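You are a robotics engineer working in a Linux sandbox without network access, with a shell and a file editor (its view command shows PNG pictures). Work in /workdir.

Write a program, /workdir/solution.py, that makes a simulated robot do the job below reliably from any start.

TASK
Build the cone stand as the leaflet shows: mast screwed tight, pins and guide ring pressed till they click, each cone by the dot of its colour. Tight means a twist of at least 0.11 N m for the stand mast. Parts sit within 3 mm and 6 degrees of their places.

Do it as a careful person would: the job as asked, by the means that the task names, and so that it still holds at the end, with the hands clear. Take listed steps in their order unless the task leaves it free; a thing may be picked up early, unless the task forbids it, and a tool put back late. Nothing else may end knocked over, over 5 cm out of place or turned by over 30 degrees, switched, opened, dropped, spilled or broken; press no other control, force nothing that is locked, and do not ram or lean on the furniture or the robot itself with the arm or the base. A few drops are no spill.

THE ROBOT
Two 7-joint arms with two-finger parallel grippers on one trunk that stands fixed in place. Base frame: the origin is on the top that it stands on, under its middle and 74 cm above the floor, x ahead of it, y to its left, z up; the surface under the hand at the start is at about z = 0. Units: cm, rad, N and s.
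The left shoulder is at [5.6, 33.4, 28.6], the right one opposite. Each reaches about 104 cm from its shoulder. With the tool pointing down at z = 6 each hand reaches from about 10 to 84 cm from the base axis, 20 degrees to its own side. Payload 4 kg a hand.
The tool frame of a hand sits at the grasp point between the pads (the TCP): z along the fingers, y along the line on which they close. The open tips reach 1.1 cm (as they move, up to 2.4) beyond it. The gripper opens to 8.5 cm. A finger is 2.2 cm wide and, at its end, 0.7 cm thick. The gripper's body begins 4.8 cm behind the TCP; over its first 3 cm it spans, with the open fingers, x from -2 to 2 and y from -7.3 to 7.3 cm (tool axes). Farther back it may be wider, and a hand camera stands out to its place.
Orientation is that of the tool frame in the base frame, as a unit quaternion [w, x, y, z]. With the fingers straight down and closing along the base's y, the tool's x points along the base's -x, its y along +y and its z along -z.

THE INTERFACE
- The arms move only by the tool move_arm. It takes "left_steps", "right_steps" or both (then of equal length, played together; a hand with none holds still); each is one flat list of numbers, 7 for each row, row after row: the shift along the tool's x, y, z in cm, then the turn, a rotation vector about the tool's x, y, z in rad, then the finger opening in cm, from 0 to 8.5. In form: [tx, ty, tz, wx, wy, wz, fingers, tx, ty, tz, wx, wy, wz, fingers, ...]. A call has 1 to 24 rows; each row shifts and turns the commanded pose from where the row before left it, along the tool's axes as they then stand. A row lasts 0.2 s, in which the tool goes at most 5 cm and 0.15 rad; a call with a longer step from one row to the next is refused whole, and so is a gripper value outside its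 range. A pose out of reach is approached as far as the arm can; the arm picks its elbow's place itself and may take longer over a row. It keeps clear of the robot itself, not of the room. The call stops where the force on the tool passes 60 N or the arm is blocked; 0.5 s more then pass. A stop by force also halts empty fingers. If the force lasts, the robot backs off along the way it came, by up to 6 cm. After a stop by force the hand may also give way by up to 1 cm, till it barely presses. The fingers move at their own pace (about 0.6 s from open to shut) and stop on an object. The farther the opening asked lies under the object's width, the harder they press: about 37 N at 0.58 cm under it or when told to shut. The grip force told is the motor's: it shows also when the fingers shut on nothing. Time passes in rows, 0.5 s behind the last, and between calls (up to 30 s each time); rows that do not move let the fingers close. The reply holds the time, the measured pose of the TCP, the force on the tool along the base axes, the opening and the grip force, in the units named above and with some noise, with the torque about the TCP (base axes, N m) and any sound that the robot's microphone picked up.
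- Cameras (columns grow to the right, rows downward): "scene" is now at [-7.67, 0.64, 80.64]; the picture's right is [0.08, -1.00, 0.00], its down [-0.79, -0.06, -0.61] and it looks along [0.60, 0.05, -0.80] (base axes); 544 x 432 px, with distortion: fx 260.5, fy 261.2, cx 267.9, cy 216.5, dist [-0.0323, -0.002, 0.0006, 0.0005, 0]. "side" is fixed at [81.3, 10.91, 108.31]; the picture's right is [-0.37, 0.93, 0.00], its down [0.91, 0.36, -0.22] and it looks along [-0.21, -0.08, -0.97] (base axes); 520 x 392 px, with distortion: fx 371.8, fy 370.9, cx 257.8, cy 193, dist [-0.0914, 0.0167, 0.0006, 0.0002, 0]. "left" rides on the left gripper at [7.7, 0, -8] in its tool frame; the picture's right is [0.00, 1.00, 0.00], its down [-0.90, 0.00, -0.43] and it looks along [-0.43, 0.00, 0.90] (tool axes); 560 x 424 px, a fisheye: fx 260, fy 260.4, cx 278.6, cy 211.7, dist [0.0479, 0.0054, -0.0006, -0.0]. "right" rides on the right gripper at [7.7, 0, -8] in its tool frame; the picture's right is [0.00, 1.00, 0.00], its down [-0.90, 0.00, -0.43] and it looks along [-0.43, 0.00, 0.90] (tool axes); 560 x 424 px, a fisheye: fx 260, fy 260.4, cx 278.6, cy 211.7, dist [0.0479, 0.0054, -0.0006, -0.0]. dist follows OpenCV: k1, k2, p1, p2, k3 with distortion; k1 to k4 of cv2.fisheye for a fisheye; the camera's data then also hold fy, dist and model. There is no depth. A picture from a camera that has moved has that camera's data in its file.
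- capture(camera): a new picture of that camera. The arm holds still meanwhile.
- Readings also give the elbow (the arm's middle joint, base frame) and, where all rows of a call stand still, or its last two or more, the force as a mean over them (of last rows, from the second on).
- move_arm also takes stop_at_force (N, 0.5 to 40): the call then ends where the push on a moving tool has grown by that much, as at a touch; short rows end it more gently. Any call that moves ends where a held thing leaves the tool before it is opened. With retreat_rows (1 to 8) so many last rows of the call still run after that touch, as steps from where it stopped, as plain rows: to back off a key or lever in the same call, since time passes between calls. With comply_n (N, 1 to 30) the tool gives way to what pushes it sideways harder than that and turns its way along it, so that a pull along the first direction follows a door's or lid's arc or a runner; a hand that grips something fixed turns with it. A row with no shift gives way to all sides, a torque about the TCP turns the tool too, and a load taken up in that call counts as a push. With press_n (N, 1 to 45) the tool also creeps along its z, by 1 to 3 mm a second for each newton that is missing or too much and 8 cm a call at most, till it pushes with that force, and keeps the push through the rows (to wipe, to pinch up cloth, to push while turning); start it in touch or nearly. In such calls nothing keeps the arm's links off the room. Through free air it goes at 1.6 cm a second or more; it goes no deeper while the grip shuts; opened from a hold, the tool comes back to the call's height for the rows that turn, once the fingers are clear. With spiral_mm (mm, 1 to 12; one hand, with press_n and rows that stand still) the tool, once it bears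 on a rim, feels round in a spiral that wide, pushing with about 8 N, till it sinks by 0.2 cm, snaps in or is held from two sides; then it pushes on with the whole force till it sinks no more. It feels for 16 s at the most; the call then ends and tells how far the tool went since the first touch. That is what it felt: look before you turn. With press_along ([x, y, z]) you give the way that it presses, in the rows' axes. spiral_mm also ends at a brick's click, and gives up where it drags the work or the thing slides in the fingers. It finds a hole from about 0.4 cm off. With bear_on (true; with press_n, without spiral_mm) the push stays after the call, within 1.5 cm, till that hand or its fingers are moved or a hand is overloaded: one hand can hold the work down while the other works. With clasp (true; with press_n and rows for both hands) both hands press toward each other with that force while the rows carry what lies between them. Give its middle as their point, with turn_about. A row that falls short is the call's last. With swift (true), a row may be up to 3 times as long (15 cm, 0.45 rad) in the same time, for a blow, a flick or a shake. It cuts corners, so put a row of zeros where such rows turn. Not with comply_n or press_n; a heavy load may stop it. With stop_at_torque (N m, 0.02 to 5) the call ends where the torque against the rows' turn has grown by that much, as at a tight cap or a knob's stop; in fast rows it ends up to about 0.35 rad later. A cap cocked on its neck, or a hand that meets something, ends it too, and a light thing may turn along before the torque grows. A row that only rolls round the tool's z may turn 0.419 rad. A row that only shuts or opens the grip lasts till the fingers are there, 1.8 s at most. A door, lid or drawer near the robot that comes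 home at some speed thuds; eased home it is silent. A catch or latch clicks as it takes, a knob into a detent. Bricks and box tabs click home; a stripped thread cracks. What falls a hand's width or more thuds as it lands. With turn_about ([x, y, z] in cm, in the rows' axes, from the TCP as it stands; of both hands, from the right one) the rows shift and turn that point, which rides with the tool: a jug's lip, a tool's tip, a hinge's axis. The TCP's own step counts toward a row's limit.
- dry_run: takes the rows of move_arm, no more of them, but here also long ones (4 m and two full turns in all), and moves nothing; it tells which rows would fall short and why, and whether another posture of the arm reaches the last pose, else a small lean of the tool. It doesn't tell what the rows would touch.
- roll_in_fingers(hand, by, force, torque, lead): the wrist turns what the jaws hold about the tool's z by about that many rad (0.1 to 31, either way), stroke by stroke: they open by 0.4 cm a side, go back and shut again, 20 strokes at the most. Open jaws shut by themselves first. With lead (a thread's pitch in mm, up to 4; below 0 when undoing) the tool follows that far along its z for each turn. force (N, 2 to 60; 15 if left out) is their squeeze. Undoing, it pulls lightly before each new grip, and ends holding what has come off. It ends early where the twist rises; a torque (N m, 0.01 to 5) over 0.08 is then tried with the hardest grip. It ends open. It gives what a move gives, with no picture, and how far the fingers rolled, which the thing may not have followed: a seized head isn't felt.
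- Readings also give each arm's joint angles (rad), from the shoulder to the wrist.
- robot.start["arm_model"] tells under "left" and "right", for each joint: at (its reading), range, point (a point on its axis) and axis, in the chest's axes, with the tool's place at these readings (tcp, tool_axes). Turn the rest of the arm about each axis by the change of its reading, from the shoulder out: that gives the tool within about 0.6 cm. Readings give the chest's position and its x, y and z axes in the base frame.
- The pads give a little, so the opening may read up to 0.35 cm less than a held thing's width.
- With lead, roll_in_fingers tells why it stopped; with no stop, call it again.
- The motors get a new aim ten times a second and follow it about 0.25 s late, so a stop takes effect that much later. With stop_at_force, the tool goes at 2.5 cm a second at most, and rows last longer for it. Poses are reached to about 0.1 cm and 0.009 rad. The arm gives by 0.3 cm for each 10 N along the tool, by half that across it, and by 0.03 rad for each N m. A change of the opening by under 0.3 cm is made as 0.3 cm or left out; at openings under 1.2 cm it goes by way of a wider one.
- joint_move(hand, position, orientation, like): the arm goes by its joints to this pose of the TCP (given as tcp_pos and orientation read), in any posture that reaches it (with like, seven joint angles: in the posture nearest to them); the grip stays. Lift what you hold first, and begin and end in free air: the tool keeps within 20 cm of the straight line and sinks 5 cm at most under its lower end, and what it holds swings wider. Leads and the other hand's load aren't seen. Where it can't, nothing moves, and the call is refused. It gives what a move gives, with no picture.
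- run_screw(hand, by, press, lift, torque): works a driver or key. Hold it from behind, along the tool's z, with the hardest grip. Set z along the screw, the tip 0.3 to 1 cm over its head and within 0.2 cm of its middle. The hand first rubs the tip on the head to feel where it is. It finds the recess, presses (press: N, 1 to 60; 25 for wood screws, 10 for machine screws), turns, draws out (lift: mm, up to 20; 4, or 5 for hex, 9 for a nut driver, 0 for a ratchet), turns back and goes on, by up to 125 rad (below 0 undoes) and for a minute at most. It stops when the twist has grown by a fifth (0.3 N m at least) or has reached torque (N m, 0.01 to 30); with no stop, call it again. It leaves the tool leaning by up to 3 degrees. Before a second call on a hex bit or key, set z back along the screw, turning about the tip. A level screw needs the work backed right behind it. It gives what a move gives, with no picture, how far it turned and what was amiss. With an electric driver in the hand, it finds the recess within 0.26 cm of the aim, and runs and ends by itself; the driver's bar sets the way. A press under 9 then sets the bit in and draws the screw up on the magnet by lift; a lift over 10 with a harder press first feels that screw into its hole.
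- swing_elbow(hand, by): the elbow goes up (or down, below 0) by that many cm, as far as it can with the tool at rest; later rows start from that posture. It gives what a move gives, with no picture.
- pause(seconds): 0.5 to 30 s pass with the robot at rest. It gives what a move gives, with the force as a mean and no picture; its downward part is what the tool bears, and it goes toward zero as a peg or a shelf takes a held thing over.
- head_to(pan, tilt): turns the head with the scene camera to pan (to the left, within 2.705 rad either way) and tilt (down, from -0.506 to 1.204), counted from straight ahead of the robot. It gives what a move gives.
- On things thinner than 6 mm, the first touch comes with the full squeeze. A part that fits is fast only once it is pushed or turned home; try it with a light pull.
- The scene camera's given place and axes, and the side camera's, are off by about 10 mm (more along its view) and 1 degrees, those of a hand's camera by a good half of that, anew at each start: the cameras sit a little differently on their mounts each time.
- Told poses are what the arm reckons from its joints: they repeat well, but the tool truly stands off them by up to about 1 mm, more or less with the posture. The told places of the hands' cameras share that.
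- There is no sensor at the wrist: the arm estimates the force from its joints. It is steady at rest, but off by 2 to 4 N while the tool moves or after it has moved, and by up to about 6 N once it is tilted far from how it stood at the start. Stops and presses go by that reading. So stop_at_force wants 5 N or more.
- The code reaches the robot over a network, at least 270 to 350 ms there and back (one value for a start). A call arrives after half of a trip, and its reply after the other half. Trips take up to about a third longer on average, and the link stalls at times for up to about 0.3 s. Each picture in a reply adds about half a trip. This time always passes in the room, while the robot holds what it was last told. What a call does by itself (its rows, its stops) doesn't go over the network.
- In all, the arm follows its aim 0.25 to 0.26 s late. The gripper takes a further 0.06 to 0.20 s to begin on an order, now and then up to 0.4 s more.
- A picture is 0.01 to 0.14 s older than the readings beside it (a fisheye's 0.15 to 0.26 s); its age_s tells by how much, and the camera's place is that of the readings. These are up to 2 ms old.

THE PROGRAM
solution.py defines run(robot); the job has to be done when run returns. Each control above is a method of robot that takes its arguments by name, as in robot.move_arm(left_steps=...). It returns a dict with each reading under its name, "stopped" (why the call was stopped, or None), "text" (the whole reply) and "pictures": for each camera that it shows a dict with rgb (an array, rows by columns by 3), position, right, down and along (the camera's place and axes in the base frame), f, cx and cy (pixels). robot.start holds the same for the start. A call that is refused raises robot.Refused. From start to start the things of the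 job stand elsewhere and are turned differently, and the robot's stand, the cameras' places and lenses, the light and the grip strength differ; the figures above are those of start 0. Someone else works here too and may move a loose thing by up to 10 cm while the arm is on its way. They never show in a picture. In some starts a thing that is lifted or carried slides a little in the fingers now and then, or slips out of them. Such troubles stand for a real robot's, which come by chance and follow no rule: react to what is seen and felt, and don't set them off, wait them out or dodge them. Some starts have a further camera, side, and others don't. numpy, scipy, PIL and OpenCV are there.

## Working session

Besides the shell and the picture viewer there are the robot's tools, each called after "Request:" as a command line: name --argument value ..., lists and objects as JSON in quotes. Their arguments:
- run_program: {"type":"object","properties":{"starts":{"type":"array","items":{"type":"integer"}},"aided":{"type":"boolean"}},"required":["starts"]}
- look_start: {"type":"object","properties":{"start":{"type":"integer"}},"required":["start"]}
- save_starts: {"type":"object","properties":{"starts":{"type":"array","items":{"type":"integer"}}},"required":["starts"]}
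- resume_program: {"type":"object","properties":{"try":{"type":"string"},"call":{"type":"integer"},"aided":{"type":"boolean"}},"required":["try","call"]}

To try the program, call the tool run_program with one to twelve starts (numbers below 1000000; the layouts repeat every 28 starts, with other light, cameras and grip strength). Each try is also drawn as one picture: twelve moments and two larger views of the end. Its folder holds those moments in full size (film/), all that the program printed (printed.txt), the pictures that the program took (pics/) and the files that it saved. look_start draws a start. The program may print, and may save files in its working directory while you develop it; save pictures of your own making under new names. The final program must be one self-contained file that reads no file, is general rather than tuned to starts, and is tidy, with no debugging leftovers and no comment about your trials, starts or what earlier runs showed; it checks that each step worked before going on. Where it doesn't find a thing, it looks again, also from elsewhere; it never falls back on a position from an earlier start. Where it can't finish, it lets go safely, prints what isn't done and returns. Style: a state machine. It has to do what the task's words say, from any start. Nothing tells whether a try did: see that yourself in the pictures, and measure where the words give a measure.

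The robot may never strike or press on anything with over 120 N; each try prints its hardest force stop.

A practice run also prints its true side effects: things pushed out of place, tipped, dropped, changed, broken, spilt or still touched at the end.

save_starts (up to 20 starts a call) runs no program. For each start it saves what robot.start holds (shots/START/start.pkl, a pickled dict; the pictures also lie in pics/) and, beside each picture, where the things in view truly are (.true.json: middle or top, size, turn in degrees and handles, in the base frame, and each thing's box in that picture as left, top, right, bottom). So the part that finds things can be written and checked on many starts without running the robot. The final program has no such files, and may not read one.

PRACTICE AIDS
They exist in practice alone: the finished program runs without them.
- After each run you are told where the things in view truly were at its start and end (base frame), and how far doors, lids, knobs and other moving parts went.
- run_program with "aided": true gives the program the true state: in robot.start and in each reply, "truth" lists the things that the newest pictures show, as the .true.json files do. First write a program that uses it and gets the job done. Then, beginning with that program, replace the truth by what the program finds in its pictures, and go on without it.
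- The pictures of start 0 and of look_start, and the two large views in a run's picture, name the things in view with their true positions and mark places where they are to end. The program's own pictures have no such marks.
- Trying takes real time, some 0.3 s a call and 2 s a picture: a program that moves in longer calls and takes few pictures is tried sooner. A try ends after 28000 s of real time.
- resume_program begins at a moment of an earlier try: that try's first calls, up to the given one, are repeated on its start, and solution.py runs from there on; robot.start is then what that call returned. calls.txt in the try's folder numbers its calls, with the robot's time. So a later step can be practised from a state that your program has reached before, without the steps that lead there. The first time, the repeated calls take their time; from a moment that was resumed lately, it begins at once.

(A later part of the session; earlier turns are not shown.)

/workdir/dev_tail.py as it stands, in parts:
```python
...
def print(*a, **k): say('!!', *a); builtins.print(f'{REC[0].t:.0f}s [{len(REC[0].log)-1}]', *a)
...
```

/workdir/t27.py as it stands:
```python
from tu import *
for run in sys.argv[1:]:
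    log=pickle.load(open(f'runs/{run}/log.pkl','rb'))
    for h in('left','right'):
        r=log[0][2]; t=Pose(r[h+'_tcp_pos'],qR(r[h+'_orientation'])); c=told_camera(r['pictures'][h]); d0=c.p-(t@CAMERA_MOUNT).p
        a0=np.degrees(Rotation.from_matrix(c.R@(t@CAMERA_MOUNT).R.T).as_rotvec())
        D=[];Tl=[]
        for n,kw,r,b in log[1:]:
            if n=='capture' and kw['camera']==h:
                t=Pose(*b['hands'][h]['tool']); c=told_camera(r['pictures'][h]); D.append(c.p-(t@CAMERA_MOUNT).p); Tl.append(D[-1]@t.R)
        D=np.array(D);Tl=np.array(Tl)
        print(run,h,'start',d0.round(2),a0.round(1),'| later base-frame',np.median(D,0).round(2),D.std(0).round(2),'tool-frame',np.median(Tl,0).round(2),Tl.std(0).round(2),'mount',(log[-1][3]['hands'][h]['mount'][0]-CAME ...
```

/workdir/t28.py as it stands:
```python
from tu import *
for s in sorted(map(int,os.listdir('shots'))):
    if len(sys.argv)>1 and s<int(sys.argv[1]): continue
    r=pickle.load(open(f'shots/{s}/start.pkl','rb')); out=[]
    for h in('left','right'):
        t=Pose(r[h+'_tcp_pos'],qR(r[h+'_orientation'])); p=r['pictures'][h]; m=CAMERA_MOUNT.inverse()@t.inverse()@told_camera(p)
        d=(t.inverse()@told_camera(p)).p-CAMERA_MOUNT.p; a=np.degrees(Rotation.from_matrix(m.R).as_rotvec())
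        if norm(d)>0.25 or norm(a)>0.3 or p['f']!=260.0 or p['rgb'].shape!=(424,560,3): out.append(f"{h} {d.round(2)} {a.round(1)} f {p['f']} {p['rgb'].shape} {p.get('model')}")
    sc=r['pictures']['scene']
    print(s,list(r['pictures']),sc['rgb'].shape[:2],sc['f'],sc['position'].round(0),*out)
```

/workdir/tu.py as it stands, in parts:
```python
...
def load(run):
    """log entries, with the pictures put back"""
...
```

```bash
cd /workdir; export OMP_NUM_THREADS=1 OPENBLAS_NUM_THREADS=1; python - <<'E'
import pickle
log=pickle.load(open('runs/019_start66/log.pkl','rb'))
for k,e in enumerate(log):
    if e[0]=='capture' and e[1]['camera']=='right':
        print(k,{a:(b if a!='truth' else '...') for a,b in e[2].items()}); print(log[k-1][2]['right_tcp_pos'],log[k-1][2]['right_orientation'], log[k-1][2]['time_s']); break
print({k:v for k,v in log[0][2].items() if k in('pictures',)})
E
python t27.py 019_start66 019_start45 019_start60 019_start62 019_start63 019_start65; python t28.py
```

```text
33 {'stopped': None, 'text': 'taken', 'taken': '', 'truth': '...', 'pictures': {'right': {'position': array([58.09, 11.05, 27.5 ]), 'right': array([ 0.7069, -0.7073,  0.0066]), 'down': array([-0.64  , -0.6356,  0.4318]), 'along': array([-0.3013, -0.3094, -0.9019]), 'f': 260.0, 'cx': 278.6, 'cy': 211.7, 'fy': 260.4, 'dist': array([ 0.0479,  0.0054, -0.0006, -0.    ]), 'model': 'fisheye', 'age_s': 0.232}}}
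[52.81, 5.95, 20.33] [0.004, 0.924, 0.383, 0.0] 59.3
{'pictures': {'scene': {'position': array([-7.640e+00, -5.000e-02,  8.064e+01]), 'right': array([-0.006, -1.   ,  0.   ]), 'down': array([-0.7949,  0.0048, -0.6068]), 'along': array([ 0.6068, -0.0037, -0.7949]), 'f': 248.1, 'cx': 267.9, 'cy': 216.5, 'fy': 248.7, 'dist': array([-0.0323, -0.002 ,  0.0006,  0.0005,  0.    ]), 'model': 'radial', 'age_s': 0.034}, 'right': {'position': array([29.2 , -9.37, 41.48]), 'right': array([-1.6e-03,  1.0e+00,  1.0e-04]), 'down': array([0.9027, 0.0014, 0.4302]), 'along': array([ 4.302e-01,  7.000e-04, -9.027e-01]), 'f': 260.0, 'cx': 278.6, 'cy': 211.7, 'fy': 260.4, 'dist': array([ 0.0479,  0.0054, -0.0006, -0.    ]), 'model': 'fisheye', 'age_s': 0.252}, 'left': {'position': array([40.81, 24.64, 33.25]), 'right': array([-1.e-04,  1.e+00, -2.e-04]), 'down': array([9.026e-01, 2.000e-04, 4.306e-01]), 'along': array([ 0.4306, -0.    , -0.9026]), 'f': 260.0, 'cx': 278.6, 'cy': 211.7, 'fy': 260.4, 'dist': array([ 0.0479,  0.0054, -0.0006, -0.    ]), 'model': 'fisheye', 'age_s': 0.209}, 'side': {'position': array([ 82.96,  -6.49, 105.06]), 'right': array([0.502 , 0.8649, 0.    ]), 'down': array([ 0.8495, -0.4931, -0.1876]), 'along': array([-0.1623,  0.0942, -0.9822]), 'f': 347.9, 'cx': 257.8, 'cy': 193.0, 'fy': 347.0, 'dist': array([-0.0914,  0.0167,  0.0006,  0.0002,  0.    ]), 'model': 'radial', 'age_s': 0.067}}}
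019_start66 left start [0.03 0.03 0.02] [-0. -0.  0.] | later base-frame [0.04 0.02 0.03] [0.03 0.03 0.03] tool-frame [ 0.04  0.01 -0.03] [0.04 0.03 0.03] mount [-0.15 -0.48 -0.27]
019_start66 right start [ 0.41 -0.09 -0.77] [ 0.  0. -0.] | later base-frame [-0.1   0.09 -0.79] [0.19 0.25 0.1 ] tool-frame [-0.22  0.04  0.79] [0.11 0.06 0.04] mount [ 1.17 -0.25 -1.2 ]
019_start45 left start [-0.03 -0.02  0.02] [ 0. -0.  0.] | later base-frame [-0.02 -0.03  0.03] [0.03 0.03 0.03] tool-frame [ 0.01  0.01 -0.02] [0.03 0.03 0.03] mount [-0.73 -0.03  0.5 ]
019_start45 right start [-0.08  0.08 -0.08] [0.  0.  0.1] | later base-frame [-0.09  0.09 -0.1 ] [0.02 0.03 0.02] tool-frame [ 0.01 -0.08  0.09] [0.08 0.08 0.04] mount [-0.31  0.14 -0.27]
019_start60 left start [ 0.02 -0.03  0.04] [0. 0. 0.] | later base-frame [ 0.04 -0.03  0.04] [0.03 0.03 0.03] tool-frame [ 0.03  0.01 -0.03] [0.03 0.04 0.03] mount [ 0.32 -0.12  0.7 ]
019_start60 right start [-0.09 -0.13 -0.09] [ 0. -0.  0.] | later base-frame [-0.09 -0.12 -0.11] [0.02 0.02 0.02] tool-frame [-0.1  -0.02  0.11] [0.1  0.11 0.04] mount [ 0.27 -0.25 -0.62]
019_start62 left start [-0.01  0.    0.02] [ 0.  -0.1  0. ] | later base-frame [-0.01 -0.02  0.02] [0.03 0.03 0.03] tool-frame [ 0.    0.01 -0.02] [0.03 0.03 0.03] mount [ 0.04 -0.11 -0.26]
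019_start62 right start [-0.09  0.04 -0.05] [ 0.1 -0.   0.1] | later base-frame [-0.07  0.05 -0.06] [0.02 0.03 0.02] tool-frame [-0.03 -0.04  0.06] [0.06 0.06 0.02] mount [-0.06 -0.15  0.59]
019_start63 left start [-0.    0.01  0.04] [-0.  0.  0.] | later base-frame [-0.02  0.01  0.02] [0.02 0.03 0.03] tool-frame [-0.01 -0.01 -0.02] [0.03 0.03 0.03] mount [-0.47  0.59  0.56]
019_start63 right start [ 0.04  0.1  -0.09] [ 0.  -0.1 -0.1] | later base-frame [ 0.06  0.1  -0.09] [0.02 0.03 0.02] tool-frame [ 0.05 -0.04  0.09] [0.08 0.07 0.03] mount [ 0.34 -0.06 -1.2 ]
019_start65 left start [-0.03  0.02  0.04] [0. 0. 0.] | later base-frame [-0.03  0.01  0.03] [0.02 0.02 0.03] tool-frame [-0.01  0.   -0.03] [0.03 0.03 0.03] mount [-0.08 -0.29  0.07]
019_start65 right start [ 0.05  0.1  -0.09] [-0.   0.1  0. ] | later base-frame [ 0.05  0.11 -0.1 ] [0.02 0.03 0.03] tool-frame [ 0.07 -0.04  0.1 ] [0.08 0.08 0.03] mount [-0.05  0.32  0.57]
0 ['scene', 'right', 'left', 'side'] (432, 544) 260.5 [-8.  1. 81.]
1 ['scene', 'right', 'left', 'side'] (432, 544) 247.7 [-8.  0. 81.]
2 ['scene', 'right', 'left', 'side'] (432, 544) 290.5 [-8. -0. 81.]
3 ['scene', 'right', 'left', 'side'] (432, 544) 261.6 [-7.  0. 82.]
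4 ['scene', 'right', 'left', 'side'] (432, 544) 237.3 [-9. -0. 80.]
5 ['scene', 'right', 'left', 'side'] (432, 544) 265.8 [-8. -1. 80.]
6 ['scene', 'right', 'left', 'side'] (432, 544) 271.4 [-8.  1. 81.]
7 ['scene', 'right', 'left', 'side'] (432, 544) 268.8 [-8. -0. 81.]
8 ['scene', 'right', 'left', 'side'] (432, 544) 299.0 [-8. -1. 80.]
9 ['scene', 'right', 'left', 'side'] (432, 544) 268.5 [-9.  0. 79.]
10 ['scene', 'right', 'left', 'side'] (432, 544) 252.1 [-7.  0. 82.]
11 ['scene', 'right', 'left', 'side'] (432, 544) 270.5 [-8.  0. 81.]
12 ['scene', 'right', 'left', 'side'] (432, 544) 248.1 [-7. -1. 81.]
13 ['scene', 'right', 'left', 'side'] (432, 544) 279.7 [-8. -0. 80.]
14 ['scene', 'right', 'left', 'side'] (432, 544) 303.2 [-7.  0. 81.]
15 ['scene', 'right', 'left', 'side'] (432, 544) 245.7 [-8. -3. 81.]
16 ['scene', 'right', 'left', 'side'] (432, 544) 281.1 [-7.  0. 82.]
17 ['scene', 'right', 'left', 'side'] (432, 544) 236.4 [-8.  0. 80.] right [-0.1  -0.08  0.27] [ 0.  -0.1  0.1] f 260.0 (424, 560, 3) fisheye
18 ['scene', 'right', 'left', 'side'] (432, 544) 302.5 [-8.  0. 81.]
19 ['scene', 'right', 'left', 'side'] (432, 544) 271.5 [-8.  1. 81.]
20 ['scene', 'right', 'left', 'side'] (432, 544) 284.0 [-8.  0. 81.]
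21 ['scene', 'right', 'left', 'side'] (432, 544) 283.8 [-7. -1. 82.]
22 ['scene', 'right', 'left', 'side'] (432, 544) 240.0 [-8. -1. 80.]
23 ['scene', 'right', 'left', 'side'] (432, 544) 284.0 [-7.  0. 81.]
24 ['scene', 'right', 'left', 'side'] (432, 544) 239.3 [-8.  1. 81.]
25 ['scene', 'right', 'left', 'side'] (432, 544) 286.8 [-8.  2. 80.]
26 ['scene', 'right', 'left', 'side'] (432, 544) 259.1 [-8. -1. 81.]
27 ['scene', 'right', 'left', 'side'] (432, 544) 282.1 [-8. -1. 80.]
```

```bash
cd /workdir; grep -h "press_n': 12" -B1 -A1 runs/019_start*/dev.txt | cut -c1-210 | head -70
```

```text
      [206]  {'stop_at_force': 6} touch  at [0.0, -0.03, 1.4] ax [0.001, -0.004] F [-0.8, 1.0, 0.0] op 0.8
      [207]  {'press_n': 12}   at [0.05, -0.01, 1.07] ax [-0.002, 0.004] F [1.0, 1.6, 12.2] op 0.8
      [208]  {'stop_at_force': 6} touch  at [0.02, 0.03, 0.96] ax [-0.003, 0.008] F [1.9, -2.0, 0.8] op 0.8
--
      [172]  {'stop_at_force': 6} touch  at [-0.07, -0.05, 1.47] ax [-0.002, 0.002] F [0.9, 1.0, 1.1] op 0.8
      [173]  {'press_n': 12}   at [-0.02, 0.01, 1.2] ax [0.002, 0.0] F [-0.9, 0.8, 12.0] op 0.8
      [174]  {'stop_at_force': 6} touch  at [0.07, 0.12, 1.07] ax [-0.002, -0.004] F [0.7, 1.9, 0.6] op 0.8
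--
      [195]  {'stop_at_force': 6} touch  at [0.05, -0.01, 1.51] ax [-0.006, -0.0] F [0.2, -2.4, 0.9] op 0.81
      [196]  {'press_n': 12}   at [0.01, 0.0, 1.24] ax [-0.01, 0.002] F [-0.5, -1.7, 11.5] op 0.81
      [197]  {'stop_at_force': 6} touch  at [-0.09, 0.08, 1.1] ax [-0.006, -0.0] F [-0.1, -4.1, 1.0] op 0.81
--
      [223]  {'stop_at_force': 6} touch  at [0.05, -0.06, 1.43] ax [-0.004, 0.002] F [-0.6, -1.6, -0.1] op 0.81
      [224]  {'press_n': 12}   at [0.01, -0.09, 1.14] ax [-0.005, 0.001] F [-2.1, -2.3, 12.8] op 0.81
      [225]  {'stop_at_force': 6} touch  at [-0.0, -0.01, 0.96] ax [-0.007, 0.002] F [1.9, -1.9, -1.1] op 0.81
--
      [175]  {'stop_at_force': 6} touch  at [0.04, -0.02, 1.51] ax [0.006, 0.002] F [-0.6, -0.3, 0.6] op 0.81
      [176]  {'press_n': 12}   at [0.03, 0.01, 1.18] ax [-0.004, 0.006] F [1.0, 0.0, 11.0] op 0.81
      [177]  {'stop_at_force': 6} touch  at [0.0, 0.04, 1.09] ax [-0.006, 0.006] F [2.7, -0.9, 0.7] op 0.81
--
      [204]  {'stop_at_force': 6} touch  at [0.08, -0.01, 1.42] ax [0.005, 0.003] F [0.5, -1.3, 1.1] op 0.81
      [205]  {'press_n': 12}   at [0.02, 0.02, 1.15] ax [-0.001, 0.006] F [-0.8, 0.9, 10.9] op 0.81
      [206]  {'stop_at_force': 6} touch  at [0.02, 0.02, 1.01] ax [-0.005, 0.008] F [2.0, -0.9, 0.5] op 0.81
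--
      [176]  {'stop_at_force': 8} touch  at [0.07, -0.04, 1.54] ax [0.0, -0.0] F [1.5, 0.7, -0.1] op 0.81
      [177]  {'press_n': 12}   at [0.03, 0.02, 1.21] ax [-0.008, -0.0] F [0.4, 0.5, 11.1] op 0.81
      [178]  {'stop_at_force': 6} touch  at [-0.1, 0.1, 1.11] ax [-0.002, -0.0] F [1.5, 0.9, 0.9] op 0.81
--
      [204]  {'stop_at_force': 8} touch  at [0.06, -0.03, 1.61] ax [0.003, -0.004] F [0.8, -1.2, 0.2] op 0.81
      [205]  {'press_n': 12}   at [0.01, 0.0, 1.27] ax [-0.009, 0.002] F [0.2, -0.7, 11.2] op 0.81
      [206]  {'stop_at_force': 6} touch  at [0.0, 0.01, 1.14] ax [-0.013, 0.006] F [3.1, -2.7, -0.6] op 0.81
--
      [259]  {'stop_at_force': 6} touch  at [-0.01, 0.05, 1.5] ax [0.0, -0.002] F [0.2, -0.7, 0.0] op 0.81
      [260]  {'press_n': 12}   at [0.03, 0.09, 0.99] ax [-0.007, 0.002] F [0.2, 0.6, 11.2] op 0.81
      [261]  {'stop_at_force': 6} touch  at [-0.03, 0.09, 0.84] ax [-0.008, 0.001] F [1.5, 0.8, -0.4] op 0.81
--
      [287]  {'stop_at_force': 8} touch  at [0.05, 0.01, 9.4] ax [-0.006, -0.003] F [-2.9, 1.5, -1.7] op 2.29
      [288]  {'press_n': 12}   at [-0.21, -0.04, 8.66] ax [-0.008, -0.003] F [-3.7, 0.1, 6.9] op 2.15
      [289]  {'stop_at_force': 6} touch  at [-0.47, -0.11, 8.04] ax [0.002, 0.001] F [-2.2, 0.4, 0.3] op 2.15
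--
      [424]  {'stop_at_force': 6} touch  at [0.03, 0.09, 9.53] ax [-0.003, -0.002] F [-0.5, -0.4, 1.0] op 2.26
      [425]  {'press_n': 12}   at [0.05, -0.0, 9.27] ax [-0.014, -0.008] F [-2.4, -0.6, 10.6] op 2.18
      [426]  {'stop_at_force': 6} touch  at [0.19, 0.11, 9.34] ax [-0.022, -0.015] F [-0.8, 0.8, 0.4] op 2.18
--
      [435]  {'stop_at_force': 8} touch  at [0.07, 0.0, 9.33] ax [-0.005, -0.01] F [-0.6, -1.4, 1.7] op 2.18
      [436]  {'press_n': 12}   at [0.02, -0.05, 9.31] ax [-0.018, -0.011] F [0.5, -1.3, 13.8] op 2.18
      [437]  {'stop_at_force': 6} touch  at [0.23, 0.16, 9.31] ax [-0.025, -0.018] F [-1.6, -1.5, 0.1] op 2.18
--
      [445]  {'stop_at_force': 6} touch  at [0.03, 0.05, 9.17] ax [0.002, -0.003] F [-2.5, -1.1, -0.5] op 2.18
      [446]  {'press_n': 12}   at [-0.03, 0.04, 9.14] ax [-0.006, -0.009] F [-1.8, -0.3, 13.9] op 2.18
      [447]  {'stop_at_force': 6} touch  at [0.1, 0.1, 9.09] ax [-0.011, -0.01] F [0.8, 0.7, 0.4] op 2.18
--
      [475]  {'stop_at_force': 6} touch  at [0.11, -0.02, 9.37] ax [-0.008, -0.008] F [-2.7, -1.9, -0.5] op 2.41
      [476]  {'press_n': 12}   at [-0.31, -0.15, 8.52] ax [-0.002, 0.002] F [-2.9, 0.5, 4.6] op 2.37
      [477]  {'stop_at_force': 6} stopped in row 5 (right hand): the held thing left the tool; the commanded pose is now the measured one  at [-0.26, -0.28, 6.75] ax [0.002, 0.004] F [-0.7, -0.9, 0.0] op 0.0
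--
      [707]  {'stop_at_force': 6} touch  at [-0.03, 0.07, 9.42] ax [-0.001, -0.002] F [-1.6, -0.9, 0.2] op 2.18
      [708]  {'press_n': 12}   at [0.05, 0.07, 9.28] ax [-0.011, -0.008] F [-1.4, -2.4, 11.6] op 2.18
      [709]  {'stop_at_force': 6} stopped in row 5 (right hand): the held thing left the tool; the commanded pose is now the measured one  at [-0.3, -0.16, 6.7] ax [0.005, -0.004] F [-1.5, -1.6, -0.3] op 0.0
--
      [177]  {'stop_at_force': 6} touch  at [0.01, -0.06, 1.41] ax [0.003, -0.004] F [-1.5, 1.2, -0.5] op 0.8
      [178]  {'press_n': 12}   at [-0.06, 0.02, 1.07] ax [-0.003, -0.002] F [-3.0, 1.8, 13.5] op 0.8
      [179]  {'stop_at_force': 6} touch  at [-0.07, 0.05, 0.98] ax [-0.005, -0.004] F [-1.0, 1.8, 0.8] op 0.8
--
      [207]  {'stop_at_force': 8} touch  at [0.02, -0.04, 1.52] ax [0.0, 0.002] F [-0.7, 0.2, 0.9] op 0.8
      [208]  {'press_n': 12}   at [-0.02, 0.03, 1.22] ax [-0.008, 0.006] F [-1.3, -0.6, 11.0] op 0.8
      [209]  {'stop_at_force': 6} touch  at [-0.14, 0.03, 1.09] ax [-0.002, 0.004] F [-0.1, -1.5, 1.0] op 0.8
--
      [172]  {'stop_at_force': 6} touch  at [0.04, -0.02, 1.47] ax [0.0, 0.007] F [-1.7, -0.2, 0.1] op 0.8
      [173]  {'press_n': 12}   at [-0.02, 0.01, 1.11] ax [-0.006, 0.015] F [1.7, -1.4, 10.4] op 0.8
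```

```bash
cd /workdir; grep -n "!!" -B12 -A12 runs/019_start70/dev.txt | cut -c1-220 | head -90; echo; grep -n "!!" -B8 -A3 runs/019_start45/dev.txt | cut -c1-220
```

```text
32-      fit_resting pin x1 share 0.93  moved [0.02, 0.01, 0.0] [0.0, -0.0, -0.0] ERR [-0.05, -0.07, -0.0] tilt 0/0 was ERR [-0.07, -0.07, -0.0] 
33-   382s [155] cpu  0.3 approach [44.95, 41.43, 5.2]
34-   393s [161] cpu  0.0 grasp op 0.8 in hand [-0.01, 0.01, 4.36] axis [-0.006, -0.004, -1.0] base [51.55, 1.7, 0.0] 0.3
35-   397s [163] cpu  0.1 carry 
36-      fit_held pin x2 share 0.65  moved [-0.12, -0.0, -0.1] [-0.0, 0.4, 0.0] ERR [-0.12, -0.05, -0.12] tilt 0/0 was ERR [-0.03, -0.05, -0.02] 
37-   402s [167] cpu  0.8 examine op 0.8 in hand [-0.12, 0.02, 4.46] axis [0.001, -0.004, -1.0] base [51.53, 1.71, 0.0] 0.3
38-      [168]     at [-0.01, -0.0, 2.45] ax [-0.003, 0.0] F [-0.6, -0.3, -1.4] op 0.8
39-   404s [168] cpu  0.0 align 
40-      [169]  {'stop_at_force': 6} touch  at [-0.04, -0.0, 1.59] ax [-0.001, 0.002] F [-1.7, 0.8, -0.2] op 0.8
41-      [170]  {'press_n': 12}   at [-0.02, -0.01, 1.6] ax [-0.007, 0.004] F [-4.7, 2.0, 13.8] op 0.8
42-      [171]  {'stop_at_force': 6} touch  at [-0.13, 0.03, 1.57] ax [-0.003, 0.002] F [-0.6, 0.6, 0.0] op 0.8
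43-   410s [171] cpu  0.0 insert 
44:!! insert: the pin does not go in
45-   410s [171] cpu  0.0 recover 
46-      fit_held pin x2 share 0.72  moved [0.14, -0.0, 0.05] [-0.0, -0.4, -0.0] ERR [0.06, -0.03, -0.08] tilt 0/1 was ERR [-0.05, -0.03, -0.13] 
47-   423s [176] cpu  2.7 examine op 0.8 in hand [0.02, 0.02, 4.41] axis [-0.006, -0.004, -1.0] base [51.48, 1.71, 0.0] 0.4
48-      [177]     at [0.0, 0.02, 2.52] ax [-0.008, 0.002] F [0.5, 0.0, -1.3] op 0.8
49-      [178]     at [0.02, 0.04, 2.53] ax [0.0, -0.006] F [0.1, 0.5, -1.7] op 0.8
50-   426s [178] cpu  0.0 align 
51-      [179]  {'stop_at_force': 6} touch  at [0.06, 0.02, 1.42] ax [0.0, -0.006] F [1.7, -0.7, -0.9] op 0.8
52-      [180]  {'press_n': 12}   at [0.05, 0.02, 1.11] ax [-0.012, -0.002] F [1.9, -1.1, 10.1] op 0.8
53-      [181]  {'stop_at_force': 6} touch  at [0.03, 0.1, 1.0] ax [-0.01, -0.004] F [0.0, -0.3, -0.6] op 0.8
54-   431s [181] cpu  0.0 insert 
55-      [182]  {'press_n': 16}   at [0.04, 0.09, 0.98] ax [-0.016, -0.004] F [-3.9, 2.1, 18.2] op 0.8
56-      [183]  {'press_n': 24}  snap at [0.07, 0.09, 0.55] ax [-0.022, 0.0] F [-3.0, 1.6, 24.1] op 0.8
--
211-      [381]     at [0.08, 0.05, 2.38] ax [-0.003, -0.014] F [0.8, 1.3, 0.7] op 3.76
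212-      [382]     at [0.07, 0.04, 2.38] ax [-0.003, -0.014] F [1.0, 1.4, 0.9] op 3.76
213-      [383]     at [-0.01, 0.03, 2.4] ax [-0.005, -0.014] F [1.9, 0.5, 1.7] op 3.76
214-   834s [383] cpu  0.2 settle 
215-   838s [385] cpu  0.0 release 
216-      fit seated yellow cone x1 share 0.75 moved [0.03, 0.0, 0.0] [0.7, -0.1, -0.0] ERR [0.0, 0.03, -0.0] tilt 1/0
217-   838s [386] cpu  0.2 verify base [51.35, 1.91, 0.0] -0.2
218-   838s [386] cpu  0.2 choose red cone at [49.0, -22.11, 5.58] right cost 0.5 lean 0 -> [56.34, -3.11, 2.4]
219-      fit_resting red cone x1 share 0.77  moved [-0.02, -0.04, 0.0] [-0.0, 0.0, 0.0] ERR [-0.02, -0.05, 0.09] tilt 0/0 was ERR [-0.0, -0.01, 0.08] 
220-   856s [392] cpu  5.1 approach [48.98, -22.15, 5.59]
221-      [397]   stopped in row 5 (right hand): the held thing left the tool; the commanded pose is now the measured one  
222-   865s [397] cpu  0.0 grasp op 0.0 in hand [0.0, -0.02, 8.66] axis [0.002, 0.003, -1.0] base [51.35, 1.91, 0.0] -0.2
223:!! grasp: the red cone has left the fingers
224-   865s [397] cpu  0.0 recover 
225-   878s [409] cpu  1.1 survey 14: gree [47.5, -14.6, 5.5] | blue [49.0, -29.9, 5.5] | guid [50.8, 29.5, 1.7] | red  [49.2, -22.2, 5.5]
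226-   878s [409] cpu  0.1 choose red cone at [49.15, -22.22, 5.51] right cost 0.5 lean 0 -> [56.34, -3.11, 2.4]
227-      fit_resting red cone x1 share 0.75  moved [0.0, -0.0, -0.01] [-0.0, 0.0, -0.0] ERR [0.06, -0.02, 0.01] tilt 0/0 was ERR [0.05, -0.02, 0.01] 
228-   881s [412] cpu  0.1 approach [49.16, -22.22, 5.51]
229-   892s [419] cpu  0.0 grasp op 3.84 in hand [-0.03, -0.06, 8.69] axis [0.004, 0.007, -1.0] base [51.35, 1.91, 0.0] -0.2
230-   897s [421] cpu  0.2 carry 
231-      fit_held red cone x1 share 0.77 SLID moved [0.14, 0.02, -0.17] [0.3, 0.3, -0.0] ERR [0.19, 0.04, 0.13] tilt 0/0 was ERR [0.02, 0.04, 0.29] 
232-      fit_held red cone x2 share 0.74  moved [0.11, 0.01, -0.24] [0.2, -0.0, 0.0] ERR [0.13, 0.03, 0.05] tilt 0/0 was ERR [0.02, 0.04, 0.29] 
233-   912s [426] cpu  6.7 examine op 3.76 in hand [0.08, -0.07, 8.94] axis [0.004, 0.011, -1.0] base [51.35, 1.85, 0.0] -0.2
234-      [427]     at [0.05, -0.09, 10.16] ax [0.0, 0.003] F [0.7, 0.0, -1.9] op 3.76
235-      [428]     at [0.01, 0.05, 10.08] ax [0.0, 0.003] F [0.4, 1.3, -2.3] op 3.76
--
305-  1089s [513] cpu  0.0 release 
306-      fit base_in mast x1 share 0.86 moved [-0.02, 0.09, -0.0] [-0.0, -0.0, 0.0] ERR [0.01, 0.09, -0.0] tilt 0/0
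307-      fit seated guide ring x1 share 0.86 moved [-0.02, 0.02, -0.0] [0.0, -0.0, -0.1] ERR [-0.01, 0.1, -0.05] tilt 0/0
308-  1089s [514] cpu  0.2 verify base [51.32, 1.99, 0.0] -0.2
309-  1089s [514] cpu  0.0 choose guide ring at [50.72, 29.52, 1.74] left cost 0.0 lean 0 -> [51.32, 1.99, 22.2]
310-      fit seated mast x4 share 0.78 moved [0.06, -0.08, 0.05] [0.1, -0.2, -0.0] ERR [0.04, -0.0, 0.05] tilt 0/0
311-      fit seated yellow cone x4 share 0.78 moved [0.21, -0.32, -0.05] [-0.9, -0.7, -0.0] ERR [0.08, -0.07, -0.05] tilt 1/0
312-      fit seated red cone x4 share 0.88 moved [0.18, -0.1, 0.02] [0.9, -1.3, -0.0] ERR [0.06, -0.0, 0.02] tilt 2/0
313-      fit seated green cone x4 share 0.76 moved [0.19, 0.05, 0.04] [0.3, -1.4, 0.0] ERR [0.1, -0.06, 0.04] tilt 1/0
314-      fit seated blue cone x4 share 0.76 moved [0.11, -0.11, 0.03] [0.2, -0.9, -0.0] ERR [0.02, -0.01, 0.03] tilt 1/0
315-      fit seated guide ring x4 share 0.92 moved [-0.04, -0.07, -0.17] [-0.4, -0.3, -0.1] ERR [-0.04, 0.03, -0.22] tilt 1/0
316-  1112s [528] cpu  1.3 inspect 
317:!! The cone stand is built.
318-  1119s [530] cpu  0.0 finish 

277-      [471]  {'press_n': 38}  snap at [-0.03, 0.0, 21.94] ax [-0.0, 0.041] F [2.6, 0.4, 37.3] op 2.21
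278-  1044s [471] cpu  0.0 click 
279-  1050s [474] cpu  0.0 release 
280-      fit base_in mast x1 share 0.81 moved [-0.04, -0.01, -0.0] [0.0, -0.0, -0.0] ERR [-0.02, -0.05, -0.0] tilt 0/0
281-      fit seated guide ring x1 share 0.78 moved [0.03, -0.03, -0.01] [0.1, 0.1, -0.2] ERR [0.01, -0.09, -0.06] tilt 0/0
282-  1050s [475] cpu  0.2 verify base [49.68, -1.95, 0.0] 44.0
283-  1050s [475] cpu  0.0 choose guide ring at [60.06, 19.19, 1.74] left cost 0.0 lean 0 -> [49.68, -1.95, 22.2]
284-  1050s [475] cpu  2.8 inspect 
285:!! inspect: the right hand finds no clear way to [ 36. -62.  33.]
286-  1050s [475] cpu  0.0 recover 
287-  1126s [522] cpu  4.9 survey 14: 
288-  1126s [522] cpu  0.0 choose guide ring at [60.06, 19.19, 1.74] left cost 0.0 lean 0 -> [49.68, -1.95, 22.2]
289-      fit seated mast x4 share 0.70 moved [0.44, 0.23, -0.11] [0.4, -1.5, -0.0] ERR [0.14, 0.11, -0.11] tilt 2/0
290-      fit seated yellow cone x4 share 0.73 moved [0.33, 0.03, 0.04] [-0.6, -0.5, 0.0] ERR [0.14, 0.0, 0.04] tilt 1/0
291-      fit seated red cone x4 share 0.82 moved [-0.17, -0.31, -0.1] [-2.7, 0.9, -0.0] ERR [-0.04, -0.2, -0.11] tilt 3/0
292-      fit seated green cone x4 share 0.82 moved [-0.11, -0.26, -0.07] [-1.6, 0.4, 0.0] ERR [0.04, -0.0, -0.07] tilt 2/0
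293-      fit seated blue cone x4 share 0.81 moved [-0.06, 0.1, -0.15] [0.3, 0.9, 0.0] ERR [-0.07, 0.05, -0.15] tilt 1/0
294-      fit seated guide ring x4 share 0.87 moved [0.0, 0.1, -0.22] [0.3, -0.5, 0.1] ERR [-0.03, 0.03, -0.27] tilt 1/0
295-  1153s [536] cpu  1.8 inspect 
296:!! The cone stand is built.
297-  1161s [538] cpu  0.0 finish 
```

```bash
cd /workdir; cat src/d_planning.py
```

```text
# ---------------------------------------------------------------------------- room to move

UPPER_ARM, FOREARM, WRIST = 42.1, 31.4, 30.95
SHOULDERS = {"left": vec(5.6, 33.4, 28.6), "right": vec(5.6, -33.4, 28.6)}
ROBOT_BALLS = vec(*[(5.6, side * 33.2, z, 6.5) for side in (-1, 1) for z in range(2, 30, 4)],
                  *[(0, 0, z, 5.0) for z in range(2, 60, 4)])
TRAVEL_GAP = 2.4


class Obstacles:
    """Groups of balls (x, y, z, radius) and convex blocks (their planes) to keep clear of."""

    def __init__(self, groups, blocks):
        self.groups, self.blocks = groups, blocks

    def gaps(self, balls):
        """For each set of balls, the narrowest gap between it and any obstacle, up to 5."""
        centres, radii = balls.reshape(-1, 4)[:, :3], balls[..., 3].ravel()
        nearest = radii + 5
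        middles = np.array([group[:, :3].mean(0) for group in self.groups])
        for group, middle, away in zip(self.groups, middles, cdist(middles, centres)):
            near = away - (norm(group[:, :3] - middle) + group[:, 3]).max() < nearest
            distances = (cdist(group[:, :3], centres[near]) - group[:, 3:]).min(0)
            nearest[near] = np.minimum(nearest[near], distances)
        for planes in self.blocks:
            nearest = np.minimum(nearest, (planes[:, :3] @ centres.T + planes[:, 3:]).max(0))
        return (nearest - radii).reshape(balls.shape[:-1]).min(-1)


def block(corners, padding=0.0):
    """Planes along the faces of a convex body, and more of them that round off its edges."""
    faces = np.unique(ConvexHull(corners).equations[:, :3].round(4), axis=0)
    normals = np.vstack([faces, Z])
    sums = np.array([a + b + c for a, b, c in itertools.combinations_with_replacement(normals, 3)])
    normals = unit(sums[norm(sums) > 0.3])
    return np.c_[normals, -(corners @ normals.T).max(0) - padding]


def below(height):
    return vec((0, 0, 1, -height))


def rotations(q):
    """Tool rotations of coordinates (x, y, z, lean about x, lean about y, yaw)."""
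    return turn(q[:, 3:] * [1, 1, 0]) @ turn(q[:, 5:] * Z) @ DOWN


def poses_of(q):
    return [Pose(p, R) for p, R in zip(q[:, :3], rotations(q))]


def between(start, end, step, turn_step):
    """Evenly spaced coordinates after start, up to end."""
    change = end - start
    count = int(max(norm(change[:3]) / step, (norm(change[3:5]) + abs(change[5])) / turn_step)) + 1
    return start + np.linspace(0, 1, count + 1)[1:, None] * change


class Arm:
    """Where an arm can go. Yaw is unwrapped so that the wrist never passes its stop."""

    def __init__(self, name):
        self.shoulder = SHOULDERS[name]
        self.side = np.sign(self.shoulder[1])

    def facing(self, p, axis):
        """The yaw at which the wrist is untwisted, with the camera away from the shoulder."""
        return bearing(p - WRIST * axis - self.shoulder) + np.pi

    def coordinates(self, poses, twist=0.0):
        p, R = np.array([pose.p for pose in poses]), np.array([pose.R for pose in poses])
        lean = swing(-Z, R[:, :, 2])
        yaw = bearing((turn(-lean) @ R @ DOWN)[:, :, 0])
        near = self.facing(p, R[:, :, 2]) + twist
        return np.c_[p, lean[:, :2], near + wrap(yaw - near)]

    def twist(self, q):
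        return q[:, 5] - self.facing(q[:, :3], rotations(q)[:, :, 2])

    def elbow(self, wrist, swivel):
        span = np.clip(norm(wrist - self.shoulder), 15, UPPER_ARM + FOREARM - 0.5)[:, None]
        along = unit(wrist - self.shoulder)
        out = self.side * unit(np.cross(Z, along))
        up = self.side * np.cross(along, out)
        foot = (span ** 2 + UPPER_ARM ** 2 - FOREARM ** 2) / (2 * span)
        return (self.shoulder + foot * along
                + np.sqrt(UPPER_ARM ** 2 - foot ** 2) * (np.cos(swivel) * up + np.sin(swivel) * out))

    def strain(self, q):
        """0 in a comfortable posture, 1 at the limit of reach or of a joint, or with the upper arm plumb."""
        axis = rotations(q)[:, :, 2]
        wrist = q[:, :3] - WRIST * axis
        span = norm(wrist - self.shoulder)
        bend = np.arccos(np.sum(unit(wrist - self.elbow(wrist, 0.4)) * axis, -1).clip(-1, 1))
        twist = abs(q[:, 5] - self.facing(q[:, :3], axis))
        azimuth = bearing(wrist - self.shoulder)
        forward = np.sum((self.elbow(wrist, 0.0) - self.shoulder) * heading(azimuth), -1) / UPPER_ARM
        return np.max([(span - 65) / 7.0, (36 - span) / 9, (bend - 1.7) / 0.3, (twist - 1.8) / 0.8,
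                       (abs(azimuth) - 1.5) / 0.7, (0.3 - forward) / 0.24, 0 * span], 0)

    def balls(self, q, tool_balls, elbow=None):
        """Balls that fill the hand and the arm's links in each of these postures."""
        R = rotations(q)
        wrist = q[:, :3] - WRIST * R[:, :, 2]
        centres, radii = [q[:, None, :3] + tool_balls[:, :3] @ R.transpose(0, 2, 1)], [tool_balls[:, 3]]
        share = np.linspace(0, 0.75, 4)[:, None]
        for joint in [self.elbow(wrist, s) for s in (0.0, 0.8)] if elbow is None else [elbow[None]]:
            for end in (wrist, self.shoulder):
                centres.append(joint[:, None] + 0.8 * share * (end - joint)[:, None])
                radii.append(np.full(4, 5.0))
        centres = np.concatenate(centres, 1)
        return np.concatenate([centres, np.concatenate(radii)[:, None] + 0 * centres[..., :1]], -1)

    def stance(self, poses, sweep, tool_balls, obstacles):
        """Costs of working at each pose and along sweep from it; infinite where that can't be done."""
        q = self.coordinates(poses)
        shares = np.linspace(0, 1, int(norm(sweep) / 2.5) + 2)
        samples = q[:, None] + shares[:, None] * np.r_[sweep, 0, 0, 0]
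        strain = self.strain(samples.reshape(-1, 6)).reshape(len(q), -1).max(1)
        costs = np.full(len(q), np.inf)
        headroom = np.where(tool_balls[:, 3] < 1, 0.0, np.clip(-0.3 * tool_balls[:, 2], 1.2, 7))
        for i in np.flatnonzero(strain < 1):
            balls = self.balls(samples[i], tool_balls)
            tool = balls[:, :len(tool_balls)]
            fingers = balls[0, :, 3] < 1
            gaps = vec(obstacles.gaps(balls[:, fingers]).min(), obstacles.gaps(balls[:, ~fingers]).min())
            if gaps.min() > 0.25 and np.all(tool[..., 2] - tool[..., 3] >= headroom):
                crowding = 6 * ramp(gaps, vec(1.2, 2.0), 0.25) ** 2 + ramp(gaps, 5, 2) / 3
                costs[i] = 3 * strain[i] ** 2 + crowding @ [0.6, 1]
        return costs


class Router:
    """Finds clear ways between two postures by growing a tree from each of them."""

    SCALE = vec(1, 1, 1, 16, 16, 6)

    def __init__(self, arm, start, goal, tool_balls, obstacles):
        self.arm, self.tool_balls, self.obstacles = arm, tool_balls, obstacles
        self.ends = np.array([start, goal])
        gaps = obstacles.gaps(arm.balls(self.ends, tool_balls))
        self.end_gaps, self.end_strains = np.minimum(gaps, 0.7 * gaps) - 0.1, arm.strain(self.ends)
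        self.random = np.random.default_rng(0)

    def clear(self, q):
        """Near an end, as little room will do as there is at that end."""
        level = self.SCALE * [1, 1, 0.1, 1, 1, 1]
        away = cdist(q * level, self.ends * level)
        free = self.arm.strain(q) <= np.maximum((self.end_strains + 0.15 - 0.004 * away).max(1), 1)
        need = np.minimum((self.end_gaps + 0.1 * away).min(1), TRAVEL_GAP)
        if free.any():
            free[free] = self.obstacles.gaps(self.arm.balls(q[free], self.tool_balls)) >= need[free]
        return free

    def joined(self, a, b):
        return self.clear(between(a, b, 1.2, 0.1)).all()

    def length(self, path):
        return norm(np.diff(path, axis=0) * self.SCALE).sum() + 3 * len(path)

    def grow(self, tree, target):
        """Extends the nearest branch toward the target; returns it and whether it got there."""
        branch = tree[norm((np.array([branch[-1] for branch in tree]) - target) * self.SCALE).argmin()]
        q = between(branch[-1], target, 1.2, 0.1)
        count = np.r_[self.clear(q), False].argmin()
        if count == len(q) or count > 2:
            branch = branch + [q[-1] if count == len(q) else q[count - 2]]
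            tree.append(branch)
        return branch, count == len(q)

    def connect(self):
        trees = [[[end]] for end in self.ends]
        for i in range(600):
            near, far = trees[i % 2], trees[1 - i % 2]
            origin = near[self.random.integers(len(near))][-1]
            turning = self.random.random() ** 2
            scatter = self.random.normal(size=6) * [12, 12, 6, 0.3 * turning, 0.3 * turning, 1.2 * turning]
            lift = vec(0, 0, self.random.uniform(0, 14), 0, 0, 0)
            branch, _ = self.grow(near, origin + lift + scatter * (i % 6 > 1))
            other, met = self.grow(far, branch[-1])
            if met:
                return (branch + other[-2::-1])[::1 - 2 * (i % 2)]
        return None

    def shortened(self, path):
        for _ in range(25 * (len(path) - 2)):
            i, j = np.sort(self.random.integers(len(path) - 1, size=2))
            s, t = np.clip(self.random.uniform([-0.6, 0], [1, 1.6]), 0, 1)
            a, b = path[i] + s * (path[i + 1] - path[i]), path[j] + t * (path[j + 1] - path[j])
            trial = path[:i + 1] + [a] * bool(s > 0) + [b] * bool(t < 1) + path[j + 1:]
            if i < j and self.length(trial) < self.length(path) - 0.3 and self.joined(a, b):
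                path = trial
        return path

    def routes(self):
        """Lists of postures from start to goal, short ones first."""
        if self.joined(*self.ends):
            yield list(self.ends)
        for _ in range(2):
            paths = itertools.takewhile(bool, (self.connect() for _ in range(3)))
            yield from sorted(map(self.shortened, paths), key=self.length)


# ---------------------------------------------------------------------------- grasps

def grasp_pose(kind, height, lean):
    """The tool in a part's frame, with the pads' middle at this height and leaning about their axis."""
    R = turn(lean * Y) @ DOWN
    return Pose(height * Z - (tip_reach(kind.grip_width) - PAD_LENGTH / 2) * R[:, 2], R)


def spun(pose, spins):
    return [pose @ Pose(R=turn(spin * Z)) for spin in spins]


def seat_spins(kind):
    """The turns about its axis that leave an upright part looking the same."""
    return angles(4 if kind is RING else 24)


def grasps(part, height, lean):
    """Ways to take a part at this lean: the tool in the part's frame, and the tool's poses for it."""
    kind = part.kind
    grasp = grasp_pose(kind, height, lean)
    if part.upright:
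        yield grasp, [pose @ grasp for pose in spun(part.pose, seat_spins(kind))]
        return
    level = Pose(part.pose.p, turn(bearing(part.pose.axis) * Z) @ turn(part.pose.tilt * Y))
    support = max(part.pose.at(height)[2] - kind.lying[0] - height * np.sin(kind.lying[1]), 0)
    for frame in spun(level, [0, -0.25, 0.25, np.pi, np.pi - 0.25, np.pi + 0.25]):
        tool = frame @ grasp
        if tool.axis[2] > -0.45:
            continue
        corners = vec(*[(x, side * (opening / 2 + 0.7), tip_reach(opening)) for x in (-1.1, 1.1)
                        for side in (-1, 1) for opening in (kind.grip_width, kind.opening)])
        rise = max(min(support, TRAY_FLOOR) + 0.18 - tool.apply(corners)[:, 2].min(), 0)
        upward = Z - tool.R[2, 1] * tool.R[:, 1]
        tool = tool.shifted(rise * upward / upward[2])
        pad = frame.local(tool.apply(vec(*[(x, 0, tip_reach(kind.grip_width)) for x in (-1.1, 1.1)])))
        if (np.sign(lean) * pad[:, 0]).min() < -0.15:
            yield frame.inverse() @ tool, [tool]
```

```bash
cd /workdir; export OMP_NUM_THREADS=1 OPENBLAS_NUM_THREADS=1; sed -n 255,284p runs/019_start45/dev.txt | cut -c1-200; python - <<'E'
import pickle
log=pickle.load(open('runs/019_start45/log.pkl','rb'))
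for k in range(455,480):
    n,kw,r,b=log[k]
    if 'left_tcp_pos' in r: print(k,n,[x for x in kw if 'steps' in x],r['left_tcp_pos'],r['left_elbow'],r['right_tcp_pos'],r['right_orientation'],r['right_elbow'])
    else: print(k,n,kw.get('camera'), r['text'][:100])
E
```

```text
      fit settle blue cone x1 share 0.79 moved [-0.09, 0.05, -0.0] [0.4, 0.3, -0.0] ERR [-0.06, 0.08, -0.01] tilt 1/1
   986s [445] cpu  0.2 settle 
   990s [447] cpu  0.0 release 
      fit seated blue cone x1 share 0.75 moved [0.02, -0.03, 0.0] [0.2, 0.3, 0.0] ERR [-0.01, 0.03, 0.0] tilt 0/1
   990s [448] cpu  0.2 verify base [49.72, -1.95, 0.0] 44.0
   990s [448] cpu  0.0 choose guide ring at [60.08, 19.22, 1.75] left cost 0.0 lean 0 -> [49.72, -1.95, 22.2]
      fit_resting guide ring x1 share 0.79  moved [-0.02, -0.04, -0.01] [0.0, -0.0, 1.1] ERR [0.06, -0.01, -0.06] tilt 0/0 was ERR [0.08, 0.02, -0.05] 
  1000s [453] cpu  0.8 approach [60.06, 19.19, 1.74]
  1008s [458] cpu  0.0 grasp op 2.21 in hand [0.03, -0.01, 3.11] axis [0.003, 0.003, -1.0] base [49.72, -1.95, 0.0] 44.0
  1012s [460] cpu  0.4 carry 
      fit base_in mast x1 share 0.84 moved [-0.02, -0.01, -0.0] [0.0, -0.0, 0.0] ERR [0.02, -0.05, -0.0] tilt 0/0
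      fit_held guide ring x1 share 0.87 SLID moved [-0.05, 0.03, -0.02] [0.4, 0.4, -0.5] ERR [0.01, -0.03, -0.02] tilt 1/0 was ERR [0.06, -0.05, 0.01] 
      fit base_in mast x1 share 0.83 moved [-0.0, -0.01, -0.0] [-0.0, -0.0, -0.0] ERR [0.11, -0.01, -0.0] tilt 0/0
      fit_held guide ring x2 share 0.86  moved [-0.05, 0.03, -0.01] [0.5, 0.6, -0.5] ERR [0.02, -0.03, -0.01] tilt 1/0 was ERR [0.06, -0.05, 0.01] 
  1030s [465] cpu  7.7 examine op 2.21 in hand [-0.03, 0.0, 3.12] axis [0.016, 0.002, -1.0] base [49.72, -1.94, 0.0] 44.0
      [466]     at [-0.02, -0.02, 24.24] ax [0.006, 0.005] F [0.9, -1.3, -1.9] op 2.21
  1033s [466] cpu  0.0 align 
      [467]  {'stop_at_force': 6} touch  at [-0.02, -0.0, 22.29] ax [0.005, 0.003] F [1.1, 0.5, 0.8] op 2.21
  1035s [467] cpu  0.0 insert 
      [468]  {'press_n': 16}   at [-0.05, 0.0, 22.27] ax [0.004, 0.017] F [3.2, -0.4, 15.9] op 2.21
      [469]  {'press_n': 24}   at [-0.06, 0.0, 22.17] ax [0.002, 0.025] F [0.2, 0.0, 23.3] op 2.21
      [470]  {'press_n': 31}   at [-0.07, 0.03, 22.06] ax [0.002, 0.032] F [0.7, 0.2, 30.9] op 2.21
      [471]  {'press_n': 38}  snap at [-0.03, 0.0, 21.94] ax [-0.0, 0.041] F [2.6, 0.4, 37.3] op 2.21
  1044s [471] cpu  0.0 click 
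  1050s [474] cpu  0.0 release 
      fit base_in mast x1 share 0.81 moved [-0.04, -0.01, -0.0] [0.0, -0.0, -0.0] ERR [-0.02, -0.05, -0.0] tilt 0/0
      fit seated guide ring x1 share 0.78 moved [0.03, -0.03, -0.01] [0.1, 0.1, -0.2] ERR [0.01, -0.09, -0.06] tilt 0/0
  1050s [475] cpu  0.2 verify base [49.68, -1.95, 0.0] 44.0
  1050s [475] cpu  0.0 choose guide ring at [60.06, 19.19, 1.74] left cost 0.0 lean 0 -> [49.68, -1.95, 22.2]
  1050s [475] cpu  2.8 inspect 
455 move_arm ['left_steps'] [60.07, 19.19, 3.67] [39.59, 33.01, 54.0] [35.96, -62.09, 32.77] [-0.002, 0.93, -0.368, -0.001] [19.89, -35.6, 68.2]
456 move_arm ['left_steps'] [60.03, 19.22, 3.48] [39.61, 33.0, 53.89] [35.95, -62.09, 32.77] [-0.002, 0.93, -0.368, -0.001] [19.89, -35.6, 68.2]
457 move_arm ['left_steps'] [60.03, 19.22, 3.5] [39.61, 33.0, 53.89] [35.96, -62.09, 32.77] [-0.002, 0.93, -0.368, -0.001] [19.89, -35.6, 68.2]
458 move_arm ['left_steps'] [60.06, 19.27, 7.04] [38.19, 33.39, 55.59] [35.95, -62.09, 32.77] [-0.002, 0.93, -0.368, -0.001] [19.89, -35.6, 68.2]
459 dry_run None every row is in reach
460 move_arm ['left_steps'] [49.69, -2.12, 28.71] [28.68, 21.1, 61.99] [35.94, -62.11, 32.78] [-0.002, 0.93, -0.368, -0.001] [19.89, -35.6, 68.2]
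461 capture left taken
462 dry_run None every row is in reach
463 move_arm ['right_steps'] [49.7, -2.09, 28.67] [28.68, 21.1, 61.99] [49.61, -16.28, 45.43] [0.047, 0.533, 0.826, 0.177] [11.12, -31.4, 70.3]
464 move_arm ['right_steps'] [49.7, -2.08, 28.66] [28.68, 21.1, 61.99] [39.27, -2.18, 40.53] [0.286, 0.186, 0.938, 0.062] [8.62, -30.68, 70.51]
465 capture right taken
466 move_arm ['left_steps'] [49.72, -1.93, 27.36] [28.5, 21.8, 62.31] [39.29, -2.26, 40.53] [0.286, 0.185, 0.938, 0.063] [8.62, -30.68, 70.51]
467 move_arm ['left_steps'] [49.71, -1.92, 25.41] [28.8, 21.69, 62.1] [39.29, -2.26, 40.53] [0.286, 0.185, 0.938, 0.063] [8.62, -30.68, 70.51]
468 move_arm ['left_steps'] [49.65, -1.91, 25.39] [28.5, 22.0, 62.41] [39.28, -2.26, 40.54] [0.286, 0.186, 0.938, 0.063] [8.62, -30.68, 70.51]
469 move_arm ['left_steps'] [49.62, -1.9, 25.29] [28.32, 22.2, 62.62] [39.28, -2.26, 40.54] [0.286, 0.186, 0.938, 0.063] [8.62, -30.68, 70.51]
470 move_arm ['left_steps'] [49.58, -1.88, 25.18] [28.21, 22.21, 62.59] [39.27, -2.26, 40.55] [0.286, 0.186, 0.938, 0.063] [8.62, -30.68, 70.51]
471 move_arm ['left_steps'] [49.6, -1.85, 25.06] [28.09, 22.39, 62.8] [39.27, -2.26, 40.55] [0.286, 0.186, 0.938, 0.063] [8.62, -30.68, 70.51]
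472 move_arm ['left_steps'] [49.65, -1.92, 25.09] [28.6, 21.79, 62.21] [39.29, -2.26, 40.53] [0.286, 0.185, 0.938, 0.063] [8.62, -30.68, 70.51]
473 move_arm ['left_steps'] [49.65, -1.91, 25.08] [28.6, 21.79, 62.21] [39.29, -2.26, 40.53] [0.286, 0.185, 0.938, 0.063] [8.62, -30.68, 70.51]
474 move_arm ['left_steps'] [49.62, -1.86, 28.23] [28.29, 21.9, 62.5] [39.29, -2.26, 40.52] [0.286, 0.185, 0.938, 0.063] [8.62, -30.68, 70.51]
475 capture left taken
476 dry_run None every row is in reach
477 move_arm ['right_steps'] [49.62, -1.84, 28.2] [28.29, 21.9, 62.5] [39.78, -26.21, 42.22] [-0.087, 0.61, 0.784, 0.069] [10.01, -32.71, 70.51]
478 move_arm ['right_steps'] [49.62, -1.86, 28.21] [28.29, 21.9, 62.5] [30.81, -47.79, 23.53] [-0.138, 0.823, 0.548, -0.056] [17.9, -34.9, 68.9]
479 capture right taken
```

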